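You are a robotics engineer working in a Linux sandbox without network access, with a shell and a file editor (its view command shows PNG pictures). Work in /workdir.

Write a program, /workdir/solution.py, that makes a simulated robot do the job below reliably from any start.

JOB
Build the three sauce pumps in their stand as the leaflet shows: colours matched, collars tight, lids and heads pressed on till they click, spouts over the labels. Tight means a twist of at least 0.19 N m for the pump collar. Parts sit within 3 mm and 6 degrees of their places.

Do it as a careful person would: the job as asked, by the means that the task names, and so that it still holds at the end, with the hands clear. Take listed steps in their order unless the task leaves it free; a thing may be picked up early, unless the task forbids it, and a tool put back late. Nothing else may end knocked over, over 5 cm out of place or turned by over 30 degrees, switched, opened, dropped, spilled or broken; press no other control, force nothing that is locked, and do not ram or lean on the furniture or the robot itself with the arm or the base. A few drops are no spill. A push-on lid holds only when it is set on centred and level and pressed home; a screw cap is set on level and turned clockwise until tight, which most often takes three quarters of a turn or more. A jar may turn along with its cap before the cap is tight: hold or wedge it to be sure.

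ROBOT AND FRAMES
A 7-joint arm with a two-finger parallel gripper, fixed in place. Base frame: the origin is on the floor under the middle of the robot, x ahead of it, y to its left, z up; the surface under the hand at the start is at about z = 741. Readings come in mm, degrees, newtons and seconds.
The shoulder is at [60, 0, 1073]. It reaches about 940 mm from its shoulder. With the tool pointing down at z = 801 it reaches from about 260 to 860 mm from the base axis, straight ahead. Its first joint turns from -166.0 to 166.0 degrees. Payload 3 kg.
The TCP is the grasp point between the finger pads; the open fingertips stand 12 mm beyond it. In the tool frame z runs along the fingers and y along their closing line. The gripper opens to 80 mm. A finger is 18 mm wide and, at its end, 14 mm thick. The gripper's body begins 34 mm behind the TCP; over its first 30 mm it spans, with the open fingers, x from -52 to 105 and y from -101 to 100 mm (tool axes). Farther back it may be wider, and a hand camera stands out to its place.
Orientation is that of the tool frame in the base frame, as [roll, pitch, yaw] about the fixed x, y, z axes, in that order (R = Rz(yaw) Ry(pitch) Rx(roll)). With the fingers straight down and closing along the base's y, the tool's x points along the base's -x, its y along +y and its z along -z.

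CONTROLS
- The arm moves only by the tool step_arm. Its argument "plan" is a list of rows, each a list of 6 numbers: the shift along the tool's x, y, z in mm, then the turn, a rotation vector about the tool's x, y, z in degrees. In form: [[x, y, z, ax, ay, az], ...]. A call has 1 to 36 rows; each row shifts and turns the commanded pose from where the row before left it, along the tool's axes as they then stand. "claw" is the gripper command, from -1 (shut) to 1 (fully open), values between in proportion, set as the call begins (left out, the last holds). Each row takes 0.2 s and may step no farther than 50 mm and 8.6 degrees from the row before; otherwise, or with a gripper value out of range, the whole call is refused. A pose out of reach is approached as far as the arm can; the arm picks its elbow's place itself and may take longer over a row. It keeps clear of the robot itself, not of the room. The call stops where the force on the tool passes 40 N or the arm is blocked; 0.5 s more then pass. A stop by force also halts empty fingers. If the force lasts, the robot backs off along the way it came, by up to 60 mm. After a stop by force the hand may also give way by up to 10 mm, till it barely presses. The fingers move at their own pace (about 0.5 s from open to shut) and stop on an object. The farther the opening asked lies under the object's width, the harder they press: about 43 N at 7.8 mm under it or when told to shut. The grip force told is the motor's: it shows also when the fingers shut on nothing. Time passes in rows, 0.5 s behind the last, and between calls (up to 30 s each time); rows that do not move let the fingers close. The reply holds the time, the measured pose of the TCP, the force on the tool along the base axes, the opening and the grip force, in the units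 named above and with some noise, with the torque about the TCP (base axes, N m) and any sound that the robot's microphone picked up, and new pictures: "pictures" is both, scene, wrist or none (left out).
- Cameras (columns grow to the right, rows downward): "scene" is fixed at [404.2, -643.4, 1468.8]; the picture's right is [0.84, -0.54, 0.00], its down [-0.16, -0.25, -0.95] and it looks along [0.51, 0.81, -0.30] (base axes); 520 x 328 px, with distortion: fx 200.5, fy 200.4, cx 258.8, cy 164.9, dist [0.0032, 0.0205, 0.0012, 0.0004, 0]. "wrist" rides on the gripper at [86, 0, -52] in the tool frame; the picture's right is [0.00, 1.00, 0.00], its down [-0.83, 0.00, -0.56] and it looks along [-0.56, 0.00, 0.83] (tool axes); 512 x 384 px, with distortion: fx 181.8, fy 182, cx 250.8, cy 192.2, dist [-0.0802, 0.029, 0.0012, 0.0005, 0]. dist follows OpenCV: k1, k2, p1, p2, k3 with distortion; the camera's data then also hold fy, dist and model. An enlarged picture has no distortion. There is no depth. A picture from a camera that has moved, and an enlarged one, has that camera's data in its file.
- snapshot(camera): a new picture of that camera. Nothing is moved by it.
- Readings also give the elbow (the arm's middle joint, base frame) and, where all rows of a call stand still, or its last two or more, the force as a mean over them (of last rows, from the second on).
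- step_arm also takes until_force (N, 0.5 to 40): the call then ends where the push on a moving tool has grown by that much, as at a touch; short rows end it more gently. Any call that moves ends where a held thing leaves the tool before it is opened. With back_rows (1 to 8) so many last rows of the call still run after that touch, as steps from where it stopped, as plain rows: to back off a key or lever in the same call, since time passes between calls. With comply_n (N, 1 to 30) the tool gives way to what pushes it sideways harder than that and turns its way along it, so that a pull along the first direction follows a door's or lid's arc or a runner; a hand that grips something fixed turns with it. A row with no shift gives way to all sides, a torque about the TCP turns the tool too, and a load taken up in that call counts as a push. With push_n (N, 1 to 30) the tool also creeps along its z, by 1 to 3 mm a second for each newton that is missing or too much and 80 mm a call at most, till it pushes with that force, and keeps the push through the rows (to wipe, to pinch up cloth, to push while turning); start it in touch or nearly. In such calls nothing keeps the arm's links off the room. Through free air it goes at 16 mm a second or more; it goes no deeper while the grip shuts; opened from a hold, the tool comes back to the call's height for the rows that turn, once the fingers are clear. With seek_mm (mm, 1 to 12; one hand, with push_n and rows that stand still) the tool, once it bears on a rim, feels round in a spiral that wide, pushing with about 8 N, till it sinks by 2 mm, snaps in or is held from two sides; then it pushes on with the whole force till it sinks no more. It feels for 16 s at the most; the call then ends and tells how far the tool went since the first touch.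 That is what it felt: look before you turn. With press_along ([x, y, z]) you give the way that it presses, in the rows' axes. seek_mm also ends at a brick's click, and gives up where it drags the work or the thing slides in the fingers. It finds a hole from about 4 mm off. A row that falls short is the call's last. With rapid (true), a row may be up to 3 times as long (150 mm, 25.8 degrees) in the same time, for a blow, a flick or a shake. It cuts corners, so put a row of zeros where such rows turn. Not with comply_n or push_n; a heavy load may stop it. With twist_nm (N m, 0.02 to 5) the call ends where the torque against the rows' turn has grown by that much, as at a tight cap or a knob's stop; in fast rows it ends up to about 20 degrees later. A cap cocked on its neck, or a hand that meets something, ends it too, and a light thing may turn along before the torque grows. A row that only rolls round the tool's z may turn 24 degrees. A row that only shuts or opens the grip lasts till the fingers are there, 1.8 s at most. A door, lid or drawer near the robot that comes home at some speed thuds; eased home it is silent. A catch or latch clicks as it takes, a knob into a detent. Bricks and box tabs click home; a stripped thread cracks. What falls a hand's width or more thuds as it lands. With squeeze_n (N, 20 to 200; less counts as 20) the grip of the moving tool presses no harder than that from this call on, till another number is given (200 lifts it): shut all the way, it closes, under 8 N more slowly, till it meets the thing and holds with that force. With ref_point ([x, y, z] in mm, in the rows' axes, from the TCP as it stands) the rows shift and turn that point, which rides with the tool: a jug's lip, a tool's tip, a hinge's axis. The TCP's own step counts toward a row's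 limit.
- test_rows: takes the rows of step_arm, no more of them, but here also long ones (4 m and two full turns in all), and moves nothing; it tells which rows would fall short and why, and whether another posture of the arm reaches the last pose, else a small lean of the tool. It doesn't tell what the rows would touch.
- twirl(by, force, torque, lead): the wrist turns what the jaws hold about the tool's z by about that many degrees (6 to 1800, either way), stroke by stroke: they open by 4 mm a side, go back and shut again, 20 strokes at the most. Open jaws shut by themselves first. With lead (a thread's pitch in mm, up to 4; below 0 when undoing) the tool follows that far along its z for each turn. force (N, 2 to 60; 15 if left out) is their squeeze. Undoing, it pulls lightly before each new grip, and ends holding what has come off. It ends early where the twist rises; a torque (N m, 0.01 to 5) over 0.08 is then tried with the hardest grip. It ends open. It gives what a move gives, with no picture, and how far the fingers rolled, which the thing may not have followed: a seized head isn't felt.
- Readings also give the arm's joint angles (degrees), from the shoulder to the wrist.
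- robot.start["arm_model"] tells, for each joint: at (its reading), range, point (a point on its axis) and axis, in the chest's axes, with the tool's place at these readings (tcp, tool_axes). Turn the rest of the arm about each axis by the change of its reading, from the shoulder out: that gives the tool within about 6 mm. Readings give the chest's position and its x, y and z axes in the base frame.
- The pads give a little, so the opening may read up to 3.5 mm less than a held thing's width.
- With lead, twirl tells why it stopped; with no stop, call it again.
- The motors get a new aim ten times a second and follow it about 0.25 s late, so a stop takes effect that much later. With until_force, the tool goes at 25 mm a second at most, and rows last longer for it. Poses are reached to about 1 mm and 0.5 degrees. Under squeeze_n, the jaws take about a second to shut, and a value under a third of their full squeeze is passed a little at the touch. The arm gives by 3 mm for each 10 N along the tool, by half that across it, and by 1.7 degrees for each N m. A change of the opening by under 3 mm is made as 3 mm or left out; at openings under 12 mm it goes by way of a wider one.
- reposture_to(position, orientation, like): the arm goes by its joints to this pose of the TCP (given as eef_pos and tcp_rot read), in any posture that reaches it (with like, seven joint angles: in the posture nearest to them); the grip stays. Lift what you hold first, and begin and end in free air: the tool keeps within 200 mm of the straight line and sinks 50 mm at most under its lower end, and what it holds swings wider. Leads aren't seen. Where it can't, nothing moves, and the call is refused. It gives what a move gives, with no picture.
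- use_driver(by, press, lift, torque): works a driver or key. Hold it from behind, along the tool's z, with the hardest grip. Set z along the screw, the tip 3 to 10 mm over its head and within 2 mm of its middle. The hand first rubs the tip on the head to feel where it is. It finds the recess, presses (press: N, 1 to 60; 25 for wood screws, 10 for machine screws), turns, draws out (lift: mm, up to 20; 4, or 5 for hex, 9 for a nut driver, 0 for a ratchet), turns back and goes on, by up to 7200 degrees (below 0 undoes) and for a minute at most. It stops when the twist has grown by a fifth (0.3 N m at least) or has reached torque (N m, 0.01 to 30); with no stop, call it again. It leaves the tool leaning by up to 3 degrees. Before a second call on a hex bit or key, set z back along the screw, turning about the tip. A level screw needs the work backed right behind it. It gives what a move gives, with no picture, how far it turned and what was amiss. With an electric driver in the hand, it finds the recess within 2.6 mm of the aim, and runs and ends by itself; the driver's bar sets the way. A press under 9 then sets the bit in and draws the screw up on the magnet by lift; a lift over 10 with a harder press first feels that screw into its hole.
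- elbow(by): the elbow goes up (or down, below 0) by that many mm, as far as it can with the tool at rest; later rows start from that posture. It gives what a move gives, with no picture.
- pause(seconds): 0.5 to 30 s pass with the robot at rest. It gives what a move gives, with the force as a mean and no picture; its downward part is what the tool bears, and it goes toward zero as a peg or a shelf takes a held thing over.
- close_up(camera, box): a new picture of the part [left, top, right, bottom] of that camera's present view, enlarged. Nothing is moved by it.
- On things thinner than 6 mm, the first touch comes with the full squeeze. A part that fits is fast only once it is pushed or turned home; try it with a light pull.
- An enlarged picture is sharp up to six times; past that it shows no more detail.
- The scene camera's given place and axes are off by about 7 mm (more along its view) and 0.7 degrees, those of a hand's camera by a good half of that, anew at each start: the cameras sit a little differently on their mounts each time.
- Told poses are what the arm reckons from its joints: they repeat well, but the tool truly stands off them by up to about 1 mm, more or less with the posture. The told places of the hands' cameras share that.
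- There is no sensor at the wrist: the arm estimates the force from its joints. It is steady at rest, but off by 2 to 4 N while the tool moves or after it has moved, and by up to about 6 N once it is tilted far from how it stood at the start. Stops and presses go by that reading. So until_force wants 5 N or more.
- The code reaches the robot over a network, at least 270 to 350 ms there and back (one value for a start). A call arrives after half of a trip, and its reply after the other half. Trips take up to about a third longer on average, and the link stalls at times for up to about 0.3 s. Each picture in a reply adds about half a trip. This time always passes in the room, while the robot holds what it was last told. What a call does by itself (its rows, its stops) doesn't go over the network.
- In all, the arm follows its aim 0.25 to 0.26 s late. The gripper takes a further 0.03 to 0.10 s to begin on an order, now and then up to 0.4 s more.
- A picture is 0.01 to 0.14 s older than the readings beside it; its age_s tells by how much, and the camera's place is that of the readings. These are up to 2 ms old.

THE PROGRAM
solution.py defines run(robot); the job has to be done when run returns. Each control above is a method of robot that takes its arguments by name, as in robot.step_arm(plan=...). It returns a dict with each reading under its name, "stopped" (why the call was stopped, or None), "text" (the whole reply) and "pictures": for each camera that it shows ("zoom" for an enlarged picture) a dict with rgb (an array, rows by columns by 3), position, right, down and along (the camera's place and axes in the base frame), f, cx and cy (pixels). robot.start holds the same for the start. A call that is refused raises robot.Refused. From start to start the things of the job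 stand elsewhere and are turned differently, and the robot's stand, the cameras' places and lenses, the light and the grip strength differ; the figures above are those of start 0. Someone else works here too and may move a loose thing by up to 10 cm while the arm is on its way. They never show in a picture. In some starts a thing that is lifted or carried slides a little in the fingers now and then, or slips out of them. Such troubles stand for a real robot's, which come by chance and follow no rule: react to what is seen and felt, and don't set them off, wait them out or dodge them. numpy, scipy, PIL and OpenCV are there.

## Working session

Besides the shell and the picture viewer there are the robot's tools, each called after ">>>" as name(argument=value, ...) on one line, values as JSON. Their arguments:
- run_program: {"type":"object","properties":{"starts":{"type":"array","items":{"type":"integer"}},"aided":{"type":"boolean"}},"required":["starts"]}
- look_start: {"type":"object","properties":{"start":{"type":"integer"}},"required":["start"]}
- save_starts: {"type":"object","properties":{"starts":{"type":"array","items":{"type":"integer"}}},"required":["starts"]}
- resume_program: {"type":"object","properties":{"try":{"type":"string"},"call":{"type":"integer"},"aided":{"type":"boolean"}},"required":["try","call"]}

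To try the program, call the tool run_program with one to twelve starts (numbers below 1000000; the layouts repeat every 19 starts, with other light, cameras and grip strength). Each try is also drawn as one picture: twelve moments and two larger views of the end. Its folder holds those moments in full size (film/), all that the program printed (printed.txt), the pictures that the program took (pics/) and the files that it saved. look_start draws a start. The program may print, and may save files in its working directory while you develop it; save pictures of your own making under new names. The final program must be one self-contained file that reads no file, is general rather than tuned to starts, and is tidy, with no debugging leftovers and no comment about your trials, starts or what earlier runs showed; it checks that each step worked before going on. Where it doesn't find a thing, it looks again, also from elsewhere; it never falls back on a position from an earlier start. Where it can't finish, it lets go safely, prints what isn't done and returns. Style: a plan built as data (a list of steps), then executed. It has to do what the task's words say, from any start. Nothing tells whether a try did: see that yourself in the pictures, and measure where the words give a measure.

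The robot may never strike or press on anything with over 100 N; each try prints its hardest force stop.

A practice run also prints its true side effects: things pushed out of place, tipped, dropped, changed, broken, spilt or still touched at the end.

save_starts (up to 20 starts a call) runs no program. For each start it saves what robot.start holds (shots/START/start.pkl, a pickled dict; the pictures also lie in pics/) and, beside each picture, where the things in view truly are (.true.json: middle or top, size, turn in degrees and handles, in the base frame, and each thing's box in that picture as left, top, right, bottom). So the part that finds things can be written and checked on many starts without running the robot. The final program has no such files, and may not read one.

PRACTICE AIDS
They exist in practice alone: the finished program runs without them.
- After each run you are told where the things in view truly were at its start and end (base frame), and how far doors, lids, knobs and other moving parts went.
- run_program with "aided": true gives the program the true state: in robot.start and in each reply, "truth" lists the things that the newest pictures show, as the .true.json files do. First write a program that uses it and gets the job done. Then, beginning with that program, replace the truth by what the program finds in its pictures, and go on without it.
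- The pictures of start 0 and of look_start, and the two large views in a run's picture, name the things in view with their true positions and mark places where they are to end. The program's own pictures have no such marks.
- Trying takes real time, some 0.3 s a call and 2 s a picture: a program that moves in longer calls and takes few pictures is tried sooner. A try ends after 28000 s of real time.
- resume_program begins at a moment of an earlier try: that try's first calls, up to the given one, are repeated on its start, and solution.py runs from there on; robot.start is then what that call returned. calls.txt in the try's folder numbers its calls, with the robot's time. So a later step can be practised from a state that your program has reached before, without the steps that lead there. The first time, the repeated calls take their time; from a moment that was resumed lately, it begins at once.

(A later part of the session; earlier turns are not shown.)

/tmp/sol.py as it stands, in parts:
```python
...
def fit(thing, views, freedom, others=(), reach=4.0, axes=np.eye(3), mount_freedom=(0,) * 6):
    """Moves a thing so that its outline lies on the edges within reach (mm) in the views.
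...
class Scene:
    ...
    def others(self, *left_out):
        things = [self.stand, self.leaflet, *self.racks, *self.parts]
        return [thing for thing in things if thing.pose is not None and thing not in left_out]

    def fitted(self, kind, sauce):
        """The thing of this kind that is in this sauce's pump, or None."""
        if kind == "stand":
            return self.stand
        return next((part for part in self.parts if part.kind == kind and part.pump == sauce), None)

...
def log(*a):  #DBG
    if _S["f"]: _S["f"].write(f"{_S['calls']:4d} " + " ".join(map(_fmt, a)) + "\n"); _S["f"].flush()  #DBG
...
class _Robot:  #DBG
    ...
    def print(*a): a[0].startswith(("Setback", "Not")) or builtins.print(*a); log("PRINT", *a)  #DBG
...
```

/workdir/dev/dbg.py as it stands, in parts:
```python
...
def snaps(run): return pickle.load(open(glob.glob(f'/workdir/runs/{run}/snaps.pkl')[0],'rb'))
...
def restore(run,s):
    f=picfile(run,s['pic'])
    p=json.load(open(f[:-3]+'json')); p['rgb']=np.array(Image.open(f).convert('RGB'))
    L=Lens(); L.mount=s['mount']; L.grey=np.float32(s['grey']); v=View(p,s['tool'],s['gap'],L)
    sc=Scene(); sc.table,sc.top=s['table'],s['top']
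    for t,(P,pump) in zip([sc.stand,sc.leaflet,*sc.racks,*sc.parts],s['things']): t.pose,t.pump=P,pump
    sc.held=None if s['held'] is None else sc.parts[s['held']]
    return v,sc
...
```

>>> run_program(starts=[111,112,113,114,115,116,117,118,119,120], aided=false)

```text
start 111: the program ran to its end; ended at 1029 s after 597 calls; force stops 0; side effects: none; picture: runs/030_start111/film.png
truly, at the start (base frame, mm): sauce stand middle [479.0, 500.0, 757.0], turned -50.0 degrees; tomato jar middle [238.0, 849.0, 781.0], turned -60.0 degrees; pump barrel middle [347.0, 751.0, 790.0], turned -152.0 degrees; pump plunger middle [436.0, 180.0, 786.0], turned -30.0 degrees; mustard jar middle [22.0, 713.0, 781.0], turned -23.0 degrees; pump barrel middle [231.0, 412.0, 790.0], turned -179.0 degrees; pump plunger middle [488.0, 150.0, 786.0], turned -30.0 degrees; barbecue jar middle [263.0, 697.0, 781.0], turned -150.0 degrees; pump barrel middle [137.0, 755.0, 790.0], turned -88.0 degrees; pump plunger middle [540.0, 120.0, 786.0], turned -30.0 degrees; tomato jar lid middle [607.0, 231.0, 746.0], turned -50.0 degrees; pump collar middle [603.0, 554.0, 746.0], turned 27.0 degrees; tomato pump head middle [280.0, 366.0, 744.0], turned -51.0 degrees; mustard jar lid middle [711.0, 340.0, 746.0], turned -38.0 degrees; pump collar middle [551.0, 628.0, 746.0], turned -18.0 degrees; mustard pump head middle [341.0, 319.0, 744.0], turned -169.0 degrees
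truly, at the end (base frame, mm): sauce stand middle [480.0, 500.0, 757.0], turned -50.0 degrees; tomato jar middle [409.0, 583.0, 787.0], turned 99.0 degrees; pump plunger middle [553.0, 418.0, 852.0], turned 141.0 degrees; mustard jar middle [480.0, 501.0, 787.0], turned 115.0 degrees; pump plunger middle [480.0, 502.0, 852.0], turned -174.0 degrees; barbecue jar middle [552.0, 417.0, 787.0], turned -9.0 degrees; pump plunger middle [408.0, 582.0, 852.0], turned 176.0 degrees; tomato jar lid middle [409.0, 583.0, 841.0], turned 151.0 degrees; pump collar middle [480.0, 501.0, 854.0], turned 61.0 degrees; tomato pump head middle [390.0, 567.0, 899.0], turned -49.0 degrees; mustard jar lid middle [480.0, 501.0, 841.0], turned 158.0 degrees; pump collar middle [409.0, 583.0, 854.0], turned 15.0 degrees; mustard pump head middle [462.0, 486.0, 899.0], turned -50.0 degrees; barbecue jar lid middle [552.0, 417.0, 841.0], turned -64.0 degrees; pump collar middle [552.0, 417.0, 854.0], turned -64.0 degrees; barbecue pump head middle [535.0, 403.0, 899.0], turned -49.0 degrees
The three pumps are built.

start 112: the program ran to its end; ended at 949 s after 624 calls; force stops 0; side effects: none; picture: runs/030_start112/film.png
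truly, at the start (base frame, mm): sauce stand middle [203.0, 593.0, 756.0], turned -40.0 degrees; tomato jar middle [-138.0, 788.0, 780.0], turned 32.0 degrees; pump barrel middle [-20.0, 658.0, 790.0], turned 42.0 degrees; pump plunger middle [220.0, 307.0, 785.0], turned -39.0 degrees; mustard jar middle [-10.0, 764.0, 780.0], turned -41.0 degrees; pump barrel middle [18.0, 484.0, 790.0], turned 114.0 degrees; pump plunger middle [267.0, 269.0, 785.0], turned -39.0 degrees; barbecue jar middle [73.0, 858.0, 780.0], turned 161.0 degrees; pump barrel middle [273.0, 391.0, 790.0], turned 150.0 degrees; pump plunger middle [313.0, 231.0, 785.0], turned -39.0 degrees; tomato jar lid middle [383.0, 342.0, 745.0], turned -37.0 degrees; pump collar middle [84.0, 394.0, 745.0], turned 23.0 degrees; tomato pump head middle [91.0, 532.0, 744.0], turned 135.0 degrees; mustard jar lid middle [540.0, 554.0, 745.0], turned 74.0 degrees; pump collar middle [370.0, 453.0, 745.0], turned -133.0 degrees; mustard pump head middle [134.0, 284.0, 744.0], turned 36.0 degrees
truly, at the end (base frame, mm): sauce stand middle [204.0, 594.0, 756.0], turned -40.0 degrees; tomato jar middle [118.0, 666.0, 786.0], turned -154.0 degrees; pump plunger middle [118.0, 666.0, 851.0], turned 132.0 degrees; mustard jar middle [203.0, 595.0, 786.0], turned 101.0 degrees; pump barrel middle [287.0, 525.0, 805.0], turned -99.0 degrees; pump plunger middle [287.0, 524.0, 851.0], turned 143.0 degrees; barbecue jar middle [287.0, 524.0, 786.0], turned -54.0 degrees; pump plunger middle [203.0, 595.0, 851.0], turned -176.0 degrees; tomato jar lid middle [118.0, 666.0, 840.0], turned -162.0 degrees; pump collar middle [118.0, 666.0, 853.0], turned -156.0 degrees; tomato pump head middle [103.0, 648.0, 898.0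], turned -40.0 degrees; mustard jar lid middle [203.0, 595.0, 840.0], turned -83.0 degrees; pump collar middle [203.0, 595.0, 853.0], turned -12.0 degrees; mustard pump head middle [188.0, 577.0, 898.0], turned -41.0 degrees; barbecue jar lid middle [287.0, 524.0, 840.0], turned 147.0 degrees; pump collar middle [287.0, 524.0, 853.0], turned -52.0 degrees
The three pumps are built.

start 113: the program ran to its end; ended at 995 s after 604 calls; force stops 0; side effects: none; picture: runs/030_start113/film.png
truly, at the start (base frame, mm): sauce stand middle [672.0, 104.0, 770.0], turned -80.0 degrees; tomato jar middle [733.0, 522.0, 794.0], turned -50.0 degrees; pump barrel middle [452.0, 501.0, 803.0], turned 146.0 degrees; pump plunger middle [484.0, -51.0, 799.0], turned -80.0 degrees; mustard jar middle [583.0, 337.0, 794.0], turned 166.0 degrees; pump barrel middle [574.0, 483.0, 803.0], turned -120.0 degrees; pump plunger middle [495.0, -110.0, 799.0], turned -80.0 degrees; barbecue jar middle [773.0, 343.0, 794.0], turned -97.0 degrees; pump barrel middle [388.0, 508.0, 803.0], turned 119.0 degrees; pump plunger middle [506.0, -169.0, 799.0], turned -80.0 degrees; tomato jar lid middle [642.0, -265.0, 759.0], turned -160.0 degrees; pump collar middle [463.0, 189.0, 759.0], turned -104.0 degrees; tomato pump head middle [817.0, 111.0, 758.0], turned -13.0 degrees; mustard jar lid middle [845.0, -75.0, 759.0], turned 107.0 degrees; pump collar middle [668.0, -153.0, 759.0], turned -53.0 degrees; mustard pump head middle [463.0, 50.0, 758.0], turned 126.0 degrees
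truly, at the end (base frame, mm): sauce stand middle [673.0, 104.0, 770.0], turned -80.0 degrees; tomato jar middle [654.0, 213.0, 800.0], turned -161.0 degrees; pump plunger middle [693.0, -3.0, 865.0], turned 95.0 degrees; mustard jar middle [674.0, 105.0, 800.0], turned -95.0 degrees; pump plunger middle [675.0, 105.0, 865.0], turned 127.0 degrees; barbecue jar middle [693.0, -3.0, 800.0], turned 17.0 degrees; pump barrel middle [693.0, -3.0, 819.0], turned -126.0 degrees; tomato jar lid middle [654.0, 213.0, 854.0], turned 59.0 degrees; pump collar middle [693.0, -3.0, 867.0], turned 29.0 degrees; tomato pump head middle [631.0, 210.0, 912.0], turned -79.0 degrees; mustard jar lid middle [674.0, 105.0, 854.0], turned -79.0 degrees; pump collar middle [674.0, 105.0, 867.0], turned 132.0 degrees; mustard pump head middle [652.0, 100.0, 912.0], turned -79.0 degrees; barbecue jar lid middle [693.0, -3.0, 854.0], turned -149.0 degrees; pump collar middle [654.0, 213.0, 867.0], turned -115.0 degrees; barbecue pump head middle [670.0, -7.0, 913.0], turned -79.0 degrees
The three pumps are built.

start 114: the program ran to its end; ended at 909 s after 579 calls; force stops 0; side effects: none; picture: runs/030_start114/film.png
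truly, at the start (base frame, mm): sauce stand middle [507.0, 514.0, 760.0], turned -50.0 degrees; tomato jar middle [84.0, 757.0, 784.0], turned 56.0 degrees; pump barrel middle [54.0, 562.0, 793.0], turned 150.0 degrees; pump plunger middle [392.0, 244.0, 789.0], turned -37.0 degrees; mustard jar middle [314.0, 806.0, 784.0], turned 168.0 degrees; pump barrel middle [174.0, 633.0, 793.0], turned 91.0 degrees; pump plunger middle [440.0, 208.0, 789.0], turned -37.0 degrees; barbecue jar middle [229.0, 702.0, 784.0], turned -146.0 degrees; pump barrel middle [216.0, 369.0, 793.0], turned 142.0 degrees; pump plunger middle [489.0, 172.0, 789.0], turned -37.0 degrees; tomato jar lid middle [658.0, 62.0, 749.0], turned 112.0 degrees; pump collar middle [343.0, 688.0, 749.0], turned -16.0 degrees; tomato pump head middle [498.0, 323.0, 748.0], turned -58.0 degrees; mustard jar lid middle [639.0, 216.0, 749.0], turned 149.0 degrees; pump collar middle [374.0, 444.0, 749.0], turned 47.0 degrees; mustard pump head middle [731.0, 293.0, 748.0], turned 92.0 degrees
truly, at the end (base frame, mm): sauce stand middle [507.0, 515.0, 760.0], turned -50.0 degrees; tomato jar middle [436.0, 601.0, 790.0], turned -164.0 degrees; pump barrel middle [578.0, 432.0, 809.0], turned -90.0 degrees; mustard jar middle [507.0, 517.0, 790.0], turned 20.0 degrees; pump plunger middle [507.0, 516.0, 855.0], turned 169.0 degrees; barbecue jar middle [578.0, 432.0, 790.0], turned -9.0 degrees; pump plunger middle [436.0, 601.0, 855.0], turned 179.0 degrees; tomato jar lid middle [436.0, 601.0, 844.0], turned -21.0 degrees; pump collar middle [507.0, 517.0, 857.0], turned 170.0 degrees; tomato pump head middle [418.0, 585.0, 902.0], turned -50.0 degrees; mustard jar lid middle [507.0, 517.0, 844.0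], turned -12.0 degrees; pump collar middle [578.0, 432.0, 857.0], turned -137.0 degrees; mustard pump head middle [490.0, 501.0, 902.0], turned -50.0 degrees; barbecue jar lid middle [578.0, 432.0, 844.0], turned 65.0 degrees; pump collar middle [436.0, 601.0, 857.0], turned 29.0 degrees; barbecue pump head middle [559.0, 418.0, 903.0], turned -51.0 degrees
The three pumps are built.

start 115: the program ran to its end; ended at 971 s after 589 calls; force stops 0; side effects: none; picture: runs/030_start115/film.png
truly, at the start (base frame, mm): sauce stand middle [541.0, 507.0, 764.0], turned -63.0 degrees; tomato jar middle [310.0, 833.0, 788.0], turned -9.0 degrees; pump barrel middle [182.0, 429.0, 797.0], turned 12.0 degrees; pump plunger middle [521.0, 186.0, 793.0], turned -57.0 degrees; mustard jar middle [260.0, 593.0, 788.0], turned -42.0 degrees; pump barrel middle [354.0, 340.0, 797.0], turned -35.0 degrees; pump plunger middle [554.0, 135.0, 793.0], turned -57.0 degrees; barbecue jar middle [165.0, 652.0, 788.0], turned -178.0 degrees; pump barrel middle [385.0, 696.0, 797.0], turned 57.0 degrees; pump plunger middle [587.0, 85.0, 793.0], turned -57.0 degrees; tomato jar lid middle [689.0, 24.0, 753.0], turned 150.0 degrees; pump collar middle [383.0, 413.0, 753.0], turned -48.0 degrees; tomato pump head middle [419.0, 272.0, 752.0], turned 56.0 degrees; mustard jar lid middle [725.0, 297.0, 753.0], turned -38.0 degrees; pump collar middle [615.0, 230.0, 753.0], turned -145.0 degrees; mustard pump head middle [320.0, 502.0, 752.0], turned -127.0 degrees
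truly, at the end (base frame, mm): sauce stand middle [541.0, 508.0, 764.0], turned -63.0 degrees; tomato jar middle [491.0, 607.0, 794.0], turned -146.0 degrees; mustard jar middle [541.0, 509.0, 794.0], turned 90.0 degrees; pump plunger middle [540.0, 509.0, 859.0], turned 157.0 degrees; barbecue jar middle [592.0, 410.0, 794.0], turned -25.0 degrees; pump barrel middle [592.0, 410.0, 813.0], turned -164.0 degrees; pump plunger middle [491.0, 606.0, 859.0], turned 161.0 degrees; tomato jar lid middle [491.0, 607.0, 848.0], turned 14.0 degrees; pump collar middle [491.0, 607.0, 861.0], turned 125.0 degrees; tomato pump head middle [470.0, 596.0, 907.0], turned -62.0 degrees; mustard jar lid middle [541.0, 509.0, 848.0], turned 168.0 degrees; pump collar middle [541.0, 509.0, 861.0], turned 87.0 degrees; mustard pump head middle [520.0, 498.0, 906.0], turned -62.0 degrees; barbecue jar lid middle [592.0, 410.0, 848.0], turned -57.0 degrees; pump collar middle [592.0, 410.0, 861.0], turned 139.0 degrees; barbecue pump head middle [571.0, 400.0, 907.0], turned -64.0 degrees
The three pumps are built.

start 116: the program ran to its end; ended at 955 s after 578 calls; force stops 0; side effects: none; picture: runs/030_start116/film.png
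truly, at the start (base frame, mm): sauce stand middle [504.0, 525.0, 773.0], turned -53.0 degrees; tomato jar middle [126.0, 789.0, 797.0], turned 130.0 degrees; pump barrel middle [97.0, 421.0, 806.0], turned -29.0 degrees; pump plunger middle [441.0, 194.0, 802.0], turned -50.0 degrees; mustard jar middle [4.0, 678.0, 797.0], turned -47.0 degrees; pump barrel middle [181.0, 381.0, 806.0], turned -48.0 degrees; pump plunger middle [480.0, 148.0, 802.0], turned -50.0 degrees; barbecue jar middle [273.0, 763.0, 797.0], turned -116.0 degrees; pump barrel middle [102.0, 663.0, 806.0], turned -174.0 degrees; pump plunger middle [519.0, 102.0, 802.0], turned -50.0 degrees; tomato jar lid middle [556.0, 230.0, 762.0], turned -45.0 degrees; pump collar middle [317.0, 512.0, 762.0], turned -138.0 degrees; tomato pump head middle [286.0, 368.0, 760.0], turned 129.0 degrees; mustard jar lid middle [344.0, 253.0, 762.0], turned 124.0 degrees; pump collar middle [262.0, 628.0, 762.0], turned 7.0 degrees; mustard pump head middle [477.0, 305.0, 760.0], turned 163.0 degrees
truly, at the end (base frame, mm): sauce stand middle [504.0, 525.0, 773.0], turned -53.0 degrees; tomato jar middle [439.0, 615.0, 803.0], turned -83.0 degrees; mustard jar middle [504.0, 526.0, 803.0], turned 93.0 degrees; pump plunger middle [504.0, 527.0, 868.0], turned -165.0 degrees; barbecue jar middle [569.0, 438.0, 803.0], turned 73.0 degrees; pump plunger middle [438.0, 614.0, 868.0], turned 179.0 degrees; tomato jar lid middle [439.0, 615.0, 857.0], turned 175.0 degrees; pump collar middle [569.0, 438.0, 870.0], turned 42.0 degrees; tomato pump head middle [420.0, 600.0, 915.0], turned -53.0 degrees; mustard jar lid middle [504.0, 526.0, 857.0], turned -37.0 degrees; pump collar middle [439.0, 615.0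, 870.0], turned -169.0 degrees; mustard pump head middle [485.0, 513.0, 915.0], turned -54.0 degrees; barbecue jar lid middle [569.0, 438.0, 857.0], turned -136.0 degrees; pump collar middle [504.0, 526.0, 870.0], turned 20.0 degrees; barbecue pump head middle [550.0, 425.0, 915.0], turned -54.0 degrees; sauce pump leaflet middle [588.0, 737.0, 882.0], turned -44.0 degrees
The three pumps are built.

start 117: the program ran to its end; ended at 929 s after 589 calls; force stops 0; side effects: none; picture: runs/030_start117/film.png
truly, at the start (base frame, mm): sauce stand middle [659.0, 140.0, 765.0], turned 80.0 degrees; tomato jar middle [597.0, 619.0, 789.0], turned -118.0 degrees; pump barrel middle [439.0, 462.0, 804.0], turned -94.0 degrees; pump plunger middle [415.0, -9.0, 794.0], turned -92.0 degrees; mustard jar middle [532.0, 344.0, 789.0], turned 159.0 degrees; pump barrel middle [423.0, 545.0, 798.0], turned 79.0 degrees; pump plunger middle [413.0, -69.0, 794.0], turned -92.0 degrees; barbecue jar middle [668.0, 421.0, 789.0], turned -19.0 degrees; pump barrel middle [492.0, 538.0, 798.0], turned 115.0 degrees; pump plunger middle [411.0, -129.0, 794.0], turned -92.0 degrees; tomato jar lid middle [521.0, -158.0, 754.0], turned -76.0 degrees; pump collar middle [489.0, -43.0, 754.0], turned -97.0 degrees; tomato pump head middle [424.0, 109.0, 753.0], turned 82.0 degrees; mustard jar lid middle [662.0, -120.0, 754.0], turned -121.0 degrees; pump collar middle [506.0, 194.0, 754.0], turned 97.0 degrees; mustard pump head middle [333.0, -10.0, 753.0], turned -27.0 degrees
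truly, at the end (base frame, mm): sauce stand middle [660.0, 140.0, 765.0], turned 80.0 degrees; tomato jar middle [641.0, 33.0, 795.0], turned -30.0 degrees; mustard jar middle [660.0, 141.0, 795.0], turned -37.0 degrees; pump plunger middle [660.0, 142.0, 860.0], turned 128.0 degrees; barbecue jar middle [680.0, 249.0, 795.0], turned 141.0 degrees; pump plunger middle [641.0, 33.0, 860.0], turned 128.0 degrees; tomato jar lid middle [641.0, 33.0, 849.0], turned 134.0 degrees; pump collar middle [641.0, 33.0, 862.0], turned 93.0 degrees; tomato pump head middle [663.0, 29.0, 908.0], turned 80.0 degrees; mustard jar lid middle [660.0, 141.0, 849.0], turned 101.0 degrees; pump collar middle [680.0, 249.0, 862.0], turned -97.0 degrees; mustard pump head middle [683.0, 138.0, 908.0], turned 81.0 degrees; barbecue jar lid middle [680.0, 249.0, 849.0], turned 145.0 degrees; pump collar middle [660.0, 141.0, 862.0], turned 16.0 degrees; barbecue pump head middle [703.0, 245.0, 907.0], turned 80.0 degrees; sauce pump leaflet middle [941.0, 115.0, 874.0], turned -94.0 degrees
The three pumps are built.

start 118: the program ran to its end; ended at 923 s after 585 calls; force stops 0; side effects: none; picture: runs/030_start118/film.png
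truly, at the start (base frame, mm): sauce stand middle [340.0, 483.0, 773.0], turned -44.0 degrees; tomato jar middle [10.0, 686.0, 797.0], turned 101.0 degrees; pump barrel middle [156.0, 486.0, 806.0], turned 126.0 degrees; pump plunger middle [339.0, 209.0, 802.0], turned -50.0 degrees; mustard jar middle [103.0, 584.0, 797.0], turned 75.0 degrees; pump barrel middle [3.0, 441.0, 806.0], turned 106.0 degrees; pump plunger middle [378.0, 163.0, 802.0], turned -50.0 degrees; barbecue jar middle [157.0, 840.0, 797.0], turned 127.0 degrees; pump barrel middle [203.0, 403.0, 806.0], turned -159.0 degrees; pump plunger middle [416.0, 117.0, 802.0], turned -50.0 degrees; tomato jar lid middle [460.0, 230.0, 762.0], turned -48.0 degrees; pump collar middle [483.0, 544.0, 762.0], turned -112.0 degrees; tomato pump head middle [423.0, 574.0, 761.0], turned 137.0 degrees; mustard jar lid middle [561.0, 308.0, 762.0], turned -51.0 degrees; pump collar middle [362.0, 316.0, 762.0], turned 136.0 degrees; mustard pump head middle [548.0, 116.0, 761.0], turned 119.0 degrees
truly, at the end (base frame, mm): sauce stand middle [340.0, 484.0, 773.0], turned -44.0 degrees; tomato jar middle [261.0, 561.0, 803.0], turned -98.0 degrees; pump barrel middle [420.0, 408.0, 822.0], turned -88.0 degrees; mustard jar middle [340.0, 486.0, 803.0], turned -111.0 degrees; pump plunger middle [339.0, 485.0, 868.0], turned 138.0 degrees; barbecue jar middle [420.0, 408.0, 803.0], turned -26.0 degrees; pump plunger middle [261.0, 561.0, 868.0], turned -179.0 degrees; tomato jar lid middle [261.0, 561.0, 857.0], turned 98.0 degrees; pump collar middle [261.0, 561.0, 870.0], turned 77.0 degrees; tomato pump head middle [245.0, 544.0, 915.0], turned -44.0 degrees; mustard jar lid middle [340.0, 486.0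, 857.0], turned 168.0 degrees; pump collar middle [420.0, 408.0, 870.0], turned -27.0 degrees; mustard pump head middle [323.0, 468.0, 915.0], turned -44.0 degrees; barbecue jar lid middle [420.0, 408.0, 857.0], turned -6.0 degrees; pump collar middle [340.0, 486.0, 870.0], turned 1.0 degrees; barbecue pump head middle [403.0, 391.0, 916.0], turned -45.0 degrees
The three pumps are built.

start 119: the program ran to its end; ended at 1053 s after 612 calls; force stops 0; side effects: none; picture: runs/030_start119/film.png
truly, at the start (base frame, mm): sauce stand middle [514.0, 469.0, 759.0], turned -52.0 degrees; tomato jar middle [232.0, 761.0, 783.0], turned 138.0 degrees; pump barrel middle [144.0, 715.0, 792.0], turned -53.0 degrees; pump plunger middle [457.0, 185.0, 788.0], turned -42.0 degrees; mustard jar middle [332.0, 520.0, 783.0], turned 28.0 degrees; pump barrel middle [265.0, 360.0, 792.0], turned 39.0 degrees; pump plunger middle [502.0, 145.0, 788.0], turned -42.0 degrees; barbecue jar middle [396.0, 782.0, 783.0], turned -34.0 degrees; pump barrel middle [217.0, 415.0, 792.0], turned -99.0 degrees; pump plunger middle [547.0, 105.0, 788.0], turned -42.0 degrees; tomato jar lid middle [589.0, 205.0, 748.0], turned 43.0 degrees; pump collar middle [649.0, 508.0, 748.0], turned 66.0 degrees; tomato pump head middle [415.0, 397.0, 747.0], turned -78.0 degrees; mustard jar lid middle [716.0, 306.0, 748.0], turned -94.0 degrees; pump collar middle [515.0, 686.0, 748.0], turned -152.0 degrees; mustard pump head middle [598.0, 5.0, 747.0], turned 119.0 degrees
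truly, at the end (base frame, mm): sauce stand middle [515.0, 470.0, 759.0], turned -52.0 degrees; tomato jar middle [447.0, 557.0, 789.0], turned -71.0 degrees; pump plunger middle [582.0, 383.0, 854.0], turned 130.0 degrees; mustard jar middle [516.0, 471.0, 789.0], turned -138.0 degrees; pump barrel middle [582.0, 383.0, 808.0], turned -165.0 degrees; pump plunger middle [516.0, 472.0, 854.0], turned 173.0 degrees; barbecue jar middle [582.0, 382.0, 789.0], turned 152.0 degrees; pump plunger middle [448.0, 557.0, 854.0], turned 179.0 degrees; tomato jar lid middle [447.0, 557.0, 843.0], turned -180.0 degrees; pump collar middle [447.0, 557.0, 856.0], turned -96.0 degrees; tomato pump head middle [429.0, 543.0, 901.0], turned -52.0 degrees; mustard jar lid middle [516.0, 471.0, 843.0], turned 114.0 degrees; pump collar middle [516.0, 471.0, 856.0], turned -166.0 degrees; mustard pump head middle [498.0, 457.0, 901.0], turned -52.0 degrees; barbecue jar lid middle [582.0, 382.0, 843.0], turned -123.0 degrees; pump collar middle [582.0, 382.0, 856.0], turned -139.0 degrees
The three pumps are built.

start 120: the program ran to its end; ended at 927 s after 587 calls; force stops 0; side effects: none; picture: runs/030_start120/film.png
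truly, at the start (base frame, mm): sauce stand middle [384.0, 508.0, 771.0], turned -48.0 degrees; tomato jar middle [101.0, 801.0, 795.0], turned 29.0 degrees; pump barrel middle [278.0, 353.0, 804.0], turned -178.0 degrees; pump plunger middle [342.0, 261.0, 800.0], turned -63.0 degrees; mustard jar middle [135.0, 658.0, 795.0], turned 179.0 degrees; pump barrel middle [379.0, 761.0, 804.0], turned -67.0 degrees; pump plunger middle [369.0, 207.0, 800.0], turned -63.0 degrees; barbecue jar middle [257.0, 792.0, 795.0], turned -20.0 degrees; pump barrel middle [32.0, 512.0, 804.0], turned 167.0 degrees; pump plunger middle [396.0, 154.0, 800.0], turned -63.0 degrees; tomato jar lid middle [493.0, 249.0, 760.0], turned 136.0 degrees; pump collar middle [524.0, 572.0, 760.0], turned 119.0 degrees; tomato pump head middle [207.0, 467.0, 759.0], turned 148.0 degrees; mustard jar lid middle [597.0, 367.0, 760.0], turned 128.0 degrees; pump collar middle [325.0, 405.0, 760.0], turned -67.0 degrees; mustard pump head middle [208.0, 383.0, 759.0], turned -38.0 degrees
truly, at the end (base frame, mm): sauce stand middle [384.0, 508.0, 771.0], turned -48.0 degrees; tomato jar middle [311.0, 591.0, 801.0], turned 177.0 degrees; pump plunger middle [311.0, 591.0, 866.0], turned 111.0 degrees; mustard jar middle [385.0, 510.0, 801.0], turned -4.0 degrees; pump barrel middle [458.0, 428.0, 820.0], turned 101.0 degrees; barbecue jar middle [458.0, 429.0, 801.0], turned 155.0 degrees; pump plunger middle [385.0, 510.0, 866.0], turned 170.0 degrees; tomato jar lid middle [311.0, 591.0, 855.0], turned -16.0 degrees; pump collar middle [311.0, 591.0, 868.0], turned -55.0 degrees; tomato pump head middle [294.0, 575.0, 913.0], turned -47.0 degrees; mustard jar lid middle [385.0, 510.0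, 855.0], turned -10.0 degrees; pump collar middle [458.0, 429.0, 868.0], turned 67.0 degrees; mustard pump head middle [367.0, 495.0, 914.0], turned -49.0 degrees; barbecue jar lid middle [458.0, 429.0, 855.0], turned -110.0 degrees; pump collar middle [385.0, 510.0, 868.0], turned 120.0 degrees; barbecue pump head middle [441.0, 412.0, 914.0], turned -47.0 degrees
The three pumps are built.
```

```bash
cd /workdir/dev; cat rep.sh; sh rep.sh 030 | cut -c1-220
```

```text
# summary of the setbacks in a run
for d in /workdir/runs/$1_*; do echo "== $(basename $d) $(tail -1 $d/log.txt)"; awk '/STEP/{s=$3" "$4" "$5} (/PRINT|doubt|touch at/&&!/Not done|PRINT Setback: the held/)||(/   >/&&!/snap|thud|force on the tool|elbow/){$1=""; print "  [" s "]" $0}' $d/log.txt | cut -c1-${2:-130} | uniq -c | head -${3:-12}; done
== 030_start111  597 END real 1555.59 cpu 54.79
      1   [aim_spout barbecue head] PRINT The three pumps are built.
== 030_start112  624 END real 1520.93 cpu 48.03
      2   [tighten collar mustard] PRINT Setback: the mustard pump is not where it was
      1   [aim_spout barbecue head] PRINT The three pumps are built.
== 030_start113  604 END real 1554.05 cpu 66.39
      1   [aim_spout barbecue head] PRINT The three pumps are built.
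== 030_start114  579 END real 1466.82 cpu 47.69
      1   [aim_spout barbecue head] PRINT The three pumps are built.
== 030_start115  589 END real 1490.31 cpu 55.62
      1   [aim_spout barbecue head] PRINT The three pumps are built.
== 030_start116  578 END real 1538.42 cpu 40.60
      1   [aim_spout barbecue head] PRINT The three pumps are built.
== 030_start117  589 END real 1499.97 cpu 49.20
      1   [install mustard jar] doubt mustard jar [530.5 345.6 741.4] [545.8 266.9 741.4] 0.58
      1   [aim_spout barbecue head] PRINT The three pumps are built.
== 030_start118  585 END real 1488.79 cpu 49.50
      1   [aim_spout barbecue head] PRINT The three pumps are built.
== 030_start119  612 END real 1615.95 cpu 55.76
      1   [aim_spout barbecue head] PRINT The three pumps are built.
== 030_start120  587 END real 1518.00 cpu 44.40
      1   [aim_spout barbecue head] PRINT The three pumps are built.
```

View /workdir/runs/030_start112/film.png

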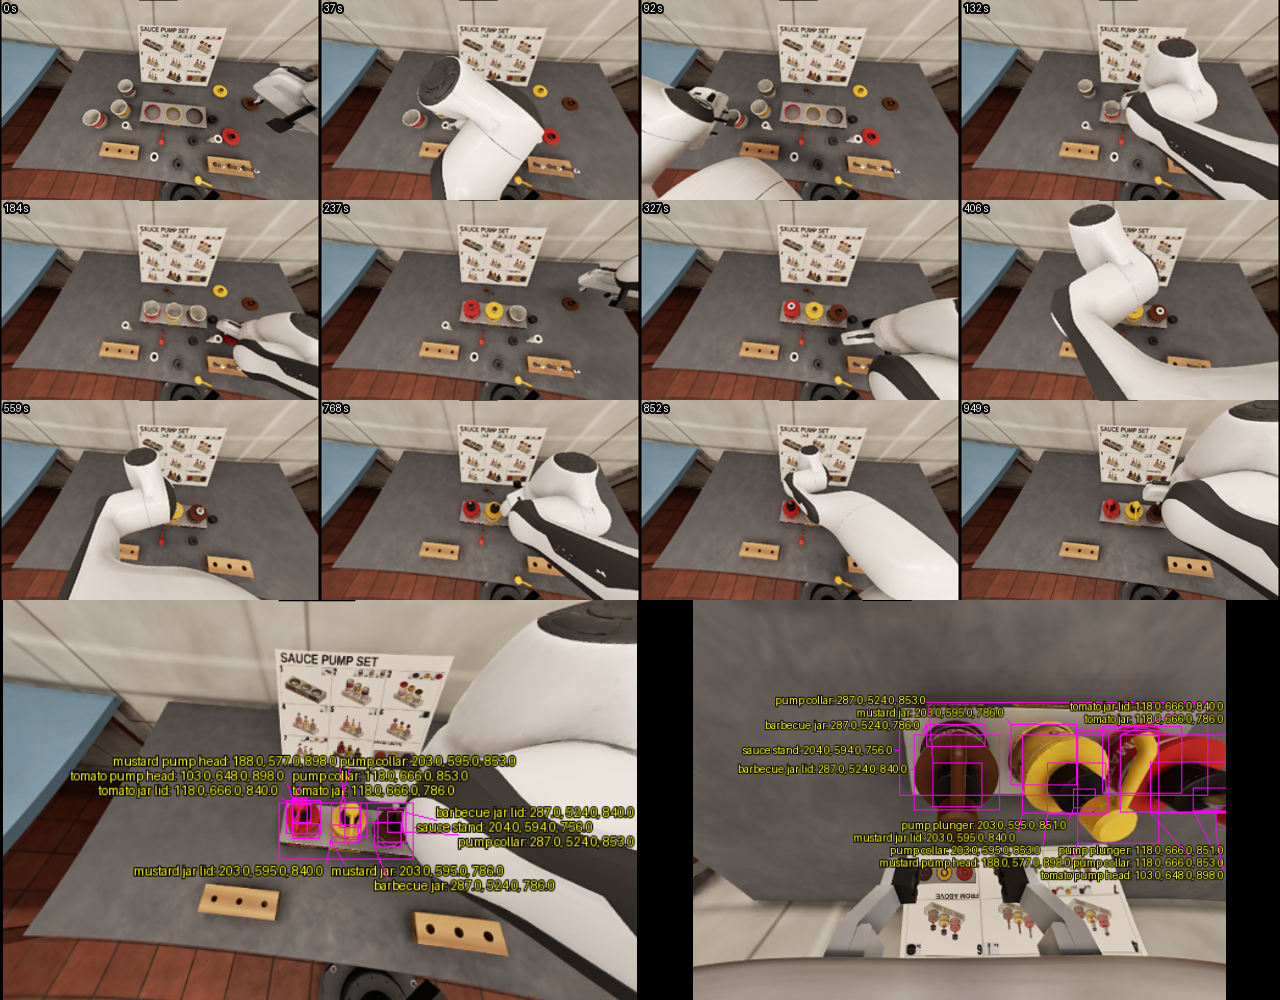

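```bash
cd /workdir/dev; cat > marg.py <<'E'
import glob,sys,re,collections,numpy as np
D=collections.defaultdict(list)
for pat in sys.argv[1:]:
  for d in sorted(glob.glob(f'/workdir/runs/{pat}_*')):
    run=d.split('start')[-1]; step=''
    for l in open(d+'/log.txt'):
        w=l.split(); n=w[0]
        if len(w)<3: continue
        if w[1]=='STEP': step=w[2][:4]+':'+[k for k in ('jar','lid','barrel','plunger','collar','head') if k in w][0]
        nums=[float(x) for x in re.findall(r'-?\d+\.\d+',l)]
        if w[1]=='pump' and ('lid' in w or 'jar' in w or 'stand' in w): D['pump '+step].append((nums[0],run,n))
        if w[1]=='grip': D['grip '+step].append((nums[0],run,n))
        if w[1]=='seat': D['seat '+step].append((nums[0],run,n))
        if w[1]=='spout': D['spout'].append((nums[0],run,n)); D['spouterr'].append((-abs(nums[1]),run,n))
        if w[1]=='calibrated': D['cal'].append((nums[0],run,n))
        if w[1]=='twist' and len(nums)>14: D['twist'].append((nums[-1],run,n))
        if w[1]=='survey':
            for t in w[2:-1]: D['survey '+t[0]].append((int(t[1:])/100,run,n))
for k,v in sorted(D.items()):
    v.sort(); print(f"{k:22s} n={len(v):3d} med={v[len(v)//2][0]:.2f} ", ' '.join(f"{q:.2f}@{r}:{n}" for q,r,n in v[:4]))
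E
python marg.py 030
```

```text
cal                    n= 10 med=0.97  0.86@117:41 0.90@119:41 0.94@113:46 0.96@118:39
grip inst:barrel       n= 60 med=0.96  0.91@114:181 0.91@115:188 0.91@116:179 0.92@119:194
grip inst:collar       n= 60 med=0.92  0.73@119:472 0.78@111:289 0.79@111:456 0.79@119:303
grip inst:head         n= 68 med=0.93  0.85@114:524 0.85@117:573 0.86@112:570 0.87@117:532
grip inst:jar          n= 60 med=0.96  0.92@114:90 0.92@118:87 0.93@111:110 0.93@111:92
grip inst:lid          n= 60 med=0.94  0.83@111:164 0.88@111:162 0.88@119:155 0.90@112:153
grip inst:plunger      n= 60 med=0.93  0.89@117:258 0.90@111:272 0.90@112:256 0.90@112:258
grip set_:collar       n=  2 med=0.90  0.77@119:172 0.90@119:176
pump aim_:head         n= 32 med=0.92  0.85@117:584 0.87@111:589 0.87@117:581 0.88@116:570
pump inst:barrel       n= 30 med=0.91  0.86@116:197 0.87@115:206 0.88@112:237 0.88@116:179
pump inst:collar       n= 30 med=0.88  0.79@119:305 0.81@112:314 0.82@119:391 0.82@119:474
pump inst:head         n= 38 med=0.89  0.77@119:596 0.78@111:579 0.78@111:581 0.79@116:561
pump inst:jar          n= 30 med=0.95  0.89@113:94 0.89@117:92 0.90@115:96 0.91@111:92
pump inst:lid          n= 30 med=0.90  0.75@117:128 0.81@111:146 0.82@112:135 0.83@111:164
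pump inst:plunger      n= 30 med=0.87  0.82@119:269 0.83@111:254 0.85@112:258 0.85@112:294
pump tigh:collar       n=122 med=0.94  0.41@112:423 0.45@112:439 0.47@119:441 0.50@116:407
seat inst:barrel       n= 30 med=1.00  0.96@117:191 0.97@111:206 0.99@113:190 0.99@114:187
seat inst:jar          n= 30 med=0.88  0.82@111:80 0.83@119:89 0.84@117:98 0.85@116:76
seat inst:plunger      n= 30 med=0.98  0.91@120:267 0.93@114:227 0.95@119:293 0.96@112:264
spout                  n= 31 med=0.93  0.86@115:588 0.89@112:623 0.89@114:575 0.91@111:593
spouterr               n= 31 med=-0.38  -2.55@113:593 -1.51@120:583 -1.30@115:588 -1.23@119:611
survey b               n= 30 med=0.91  0.67@112:50 0.76@113:46 0.77@117:41 0.78@117:41
survey c               n= 30 med=0.96  0.77@112:50 0.81@112:50 0.87@111:62 0.87@119:53
survey h               n= 30 med=0.83  0.58@119:53 0.69@117:41 0.75@112:50 0.76@113:46
survey j               n= 30 med=0.83  0.64@118:39 0.71@117:41 0.76@116:40 0.76@117:41
survey l               n= 30 med=0.80  0.69@113:46 0.71@111:62 0.71@114:42 0.73@113:46
survey p               n= 30 med=0.83  0.52@119:53 0.55@111:62 0.56@112:50 0.56@119:53
survey r               n= 20 med=0.97  0.94@112:50 0.94@115:48 0.94@120:39 0.95@116:40
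twist                  n= 30 med=0.38  0.28@120:346 0.28@120:511 0.29@115:344 0.30@111:526
```

```bash
cd /workdir/dev; grep -h " pump .* lid" ../runs/030_*/log.txt | awk '$5<0.8' | grep -v "0.7[0-9] " | head -20; awk '$1>=395 && $1<=456' ../runs/030_start112/log.txt | grep "lid\|twist\|PRINT\|collar" | cut -c1-150; python dbg.py 030_start112 423 439 030_start119 441 030_start116 407
```

```text
 423 pump mustard lid 0.41 [-0.4 -2.9 -1.0] 93.73
 439 pump mustard lid 0.45 [-0.3 -1.5 -1.0] 93.87
 456 pump mustard lid 0.56 [-0.0 2.6 -1.0] 93.93
 406 pump mustard lid 0.57 [2.2 1.9 -1.0] 94.00
 409 pump mustard lid 0.55 [0.5 3.1 -1.2] 93.68
 409 pump mustard lid 0.54 [0.63 0.87 -0.71] 94.18
 407 pump mustard lid 0.50 [1.0 1.3 -1.2] 94.05
 414 pump mustard lid 0.60 [0.3 2.1 -0.8] 94.26
 404 pump mustard lid 0.56 [0.6 1.9 -1.1] 94.28
 441 pump mustard lid 0.47 [-0.94 1.1 -0.24] 94.63
 411 pump mustard lid 0.54 [-1.3 3.5 -1.3] 94.01
 397 pump mustard lid 0.88 [-0.40 -0.07 0.43] 95.05
 407 STEP tighten collar mustard
 410 pump mustard lid 0.85 [0.07 -0.11 -0.28] 94.77
 410 pump collar 0.90 [-0.12 -0.55 -0.10] 113.62 0.19
 418 twist 871.30 [-0.3 -1.5 13.0] [0.03 -0.10 0.13] 0.12 0.02
 423 pump mustard lid 0.41 [-0.4 -2.9 -1.0] 93.73
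 423 PRINT Setback: the mustard pump is not where it was
 426 pump mustard lid 0.83 [-0.02 -0.59 0.14] 94.92
 426 pump collar 0.93 [-0.1 -0.5 -2.2] 111.53 0.25
 434 twist 869.60 [-3.2 -3.3 14.0] [0.08 0.01 0.03] 0.11 0.04
 439 pump mustard lid 0.45 [-0.3 -1.5 -1.0] 93.87
 439 PRINT Setback: the mustard pump is not where it was
 442 pump mustard lid 0.85 [-0.12 0.58 -0.02] 94.90
 442 pump collar 0.93 [0.0 -0.5 -2.4] 109.11 0.30
 450 twist 867.10 [-2.5 -2.0 13.7] [-0.07 0.21 0.14] 0.10 0.10
 456 pump mustard lid 0.56 [-0.0 2.6 -1.0] 93.93
 456 pump collar 0.96 [0.1 -1.6 -0.4] 107.73 0.18
```

View /workdir/v/a.png

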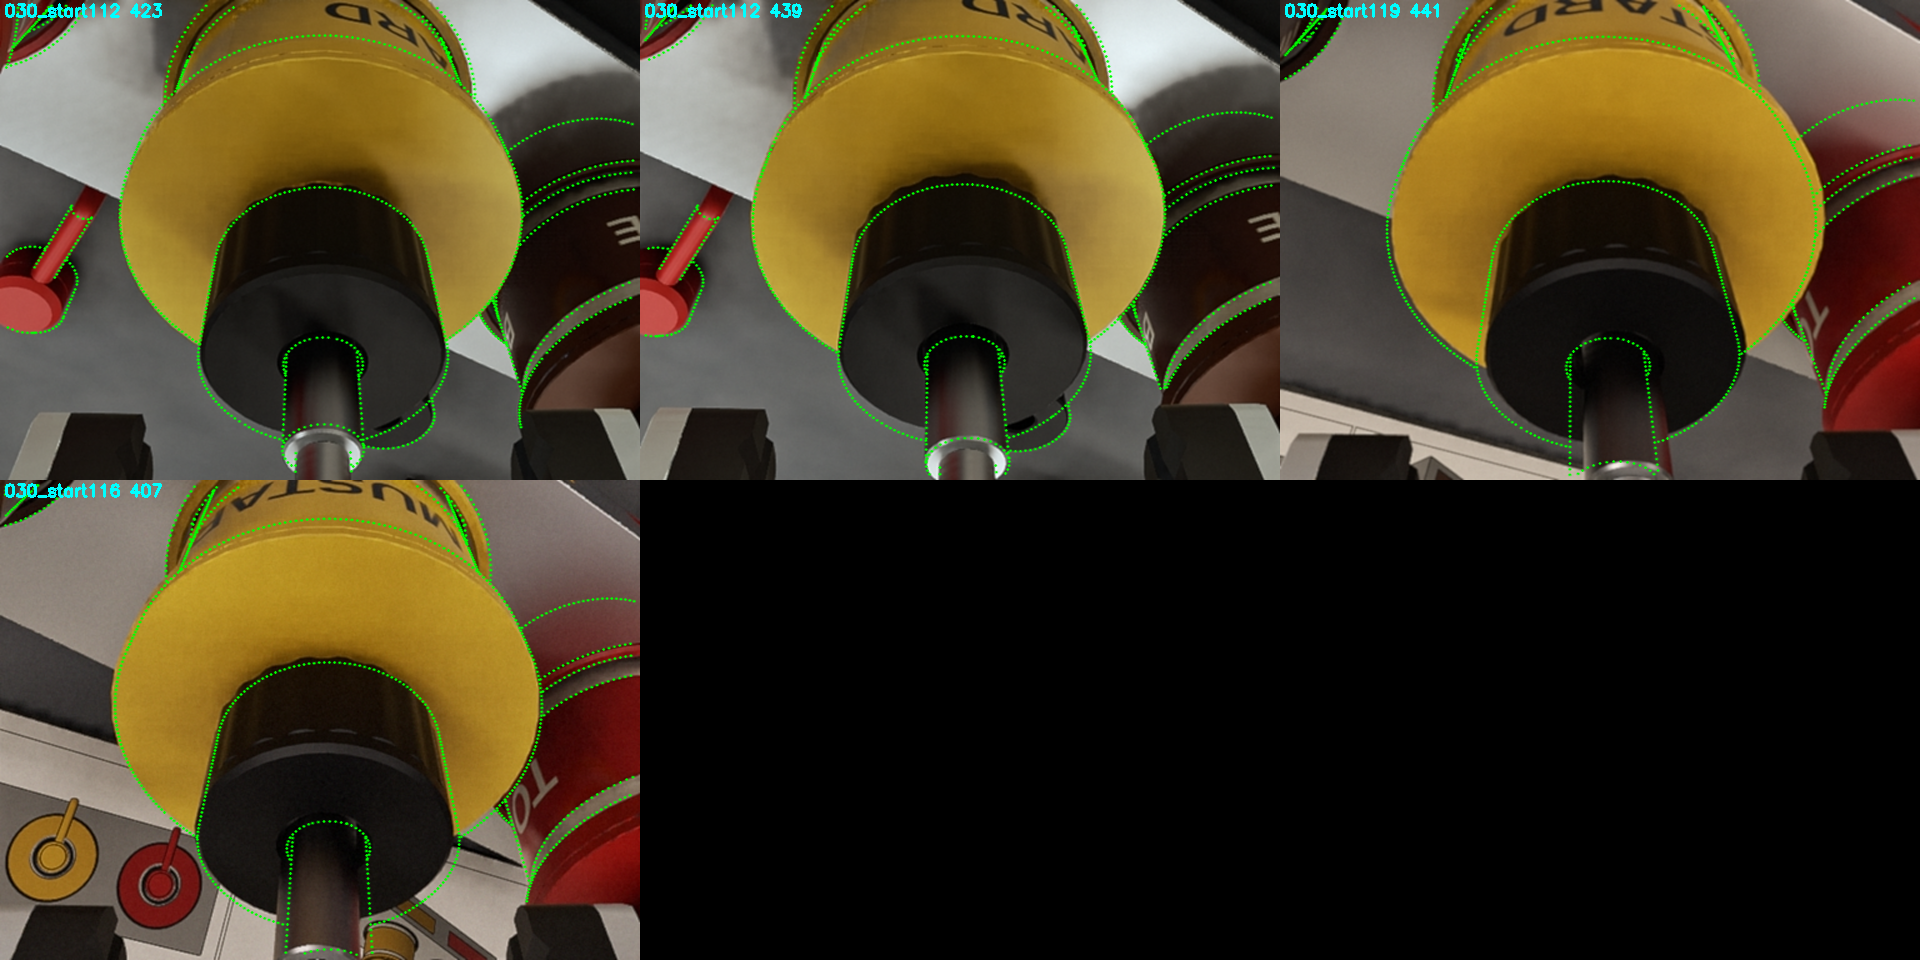

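```bash
cd /workdir/dev; cat > t31.py <<'E'
from dbg import *
import re
for d in sorted(glob.glob('/workdir/runs/030_*')):
    run=d.split('/')[-1]
    S={s['pic']:s for s in snaps(run) if s['tag']=='raw'}
    for l in open(d+'/log.txt'):
        w=l.split()
        if len(w)>4 and w[1]=='pump' and w[3] in('lid','jar') and float(w[4])<0.76:
            v,sc=restore(run,S[int(w[0])]); lid=sc.fitted(w[3],w[2]); o=[]
            for reach in (5,2,1):
                t=copy.copy(lid); q=fit(t,[v],(4,4,1,0,0,0),sc.others(lid),reach); o.append(f"{q:.2f} {(t.pose-lid.pose)[:3,3].round(1)}")
            print(run[-3:],w[0],w[2],w[3],' | '.join(o))
E
python t31.py
```

```text
112 423 mustard lid 0.41 [-0.4 -2.9 -1. ] | 0.86 [-0.1 -0.6  0.1] | 0.86 [-0.1 -0.6  0.1]
112 439 mustard lid 0.45 [-0.3 -1.5 -1. ] | 0.89 [-0.1  0.6 -0. ] | 0.89 [-0.1  0.6 -0. ]
112 456 mustard lid 0.56 [-0.   2.6 -1. ] | 0.94 [0.3 0.4 0.2] | 0.94 [0.3 0.4 0.2]
113 406 mustard lid 0.57 [ 2.2  1.9 -1. ] | 0.92 [ 0.3  0.9 -0. ] | 0.92 [ 0.3  0.9 -0. ]
114 409 mustard lid 0.55 [ 0.5  3.1 -1.2] | 0.91 [-0.4  0.9  0. ] | 0.91 [-0.4  0.9  0. ]
115 409 mustard lid 0.54 [ 0.6  0.9 -0.7] | 0.92 [-0.3 -0.8  0.2] | 0.92 [-0.3 -0.8  0.2]
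116 407 mustard lid 0.50 [ 1.   1.3 -1.2] | 0.89 [ 0.3 -0.9 -0.3] | 0.89 [ 0.3 -0.9 -0.3]
117 128 mustard jar 0.76 [ 0.2 -0.3 -0.2] | 0.77 [ 0.2 -0.3 -0.2] | 0.77 [ 0.2 -0.3 -0.2]
117 414 mustard lid 0.60 [ 0.3  2.1 -0.8] | 0.88 [-1.4  1.   0.1] | 0.48 [0.4 1.4 0.1]
118 404 mustard lid 0.56 [ 0.6  1.9 -1.1] | 0.91 [ 0.1  0.  -0.1] | 0.91 [ 0.1  0.  -0.1]
119 441 mustard lid 0.47 [-0.9  1.1 -0.2] | 0.89 [-1.7 -0.7  0.5] | 0.61 [-1.6 -0.6  0.5]
120 411 mustard lid 0.54 [-1.3  3.5 -1.3] | 0.91 [-1.9  1.2 -0.2] | 0.35 [-1.9  1.2 -0.3]
```

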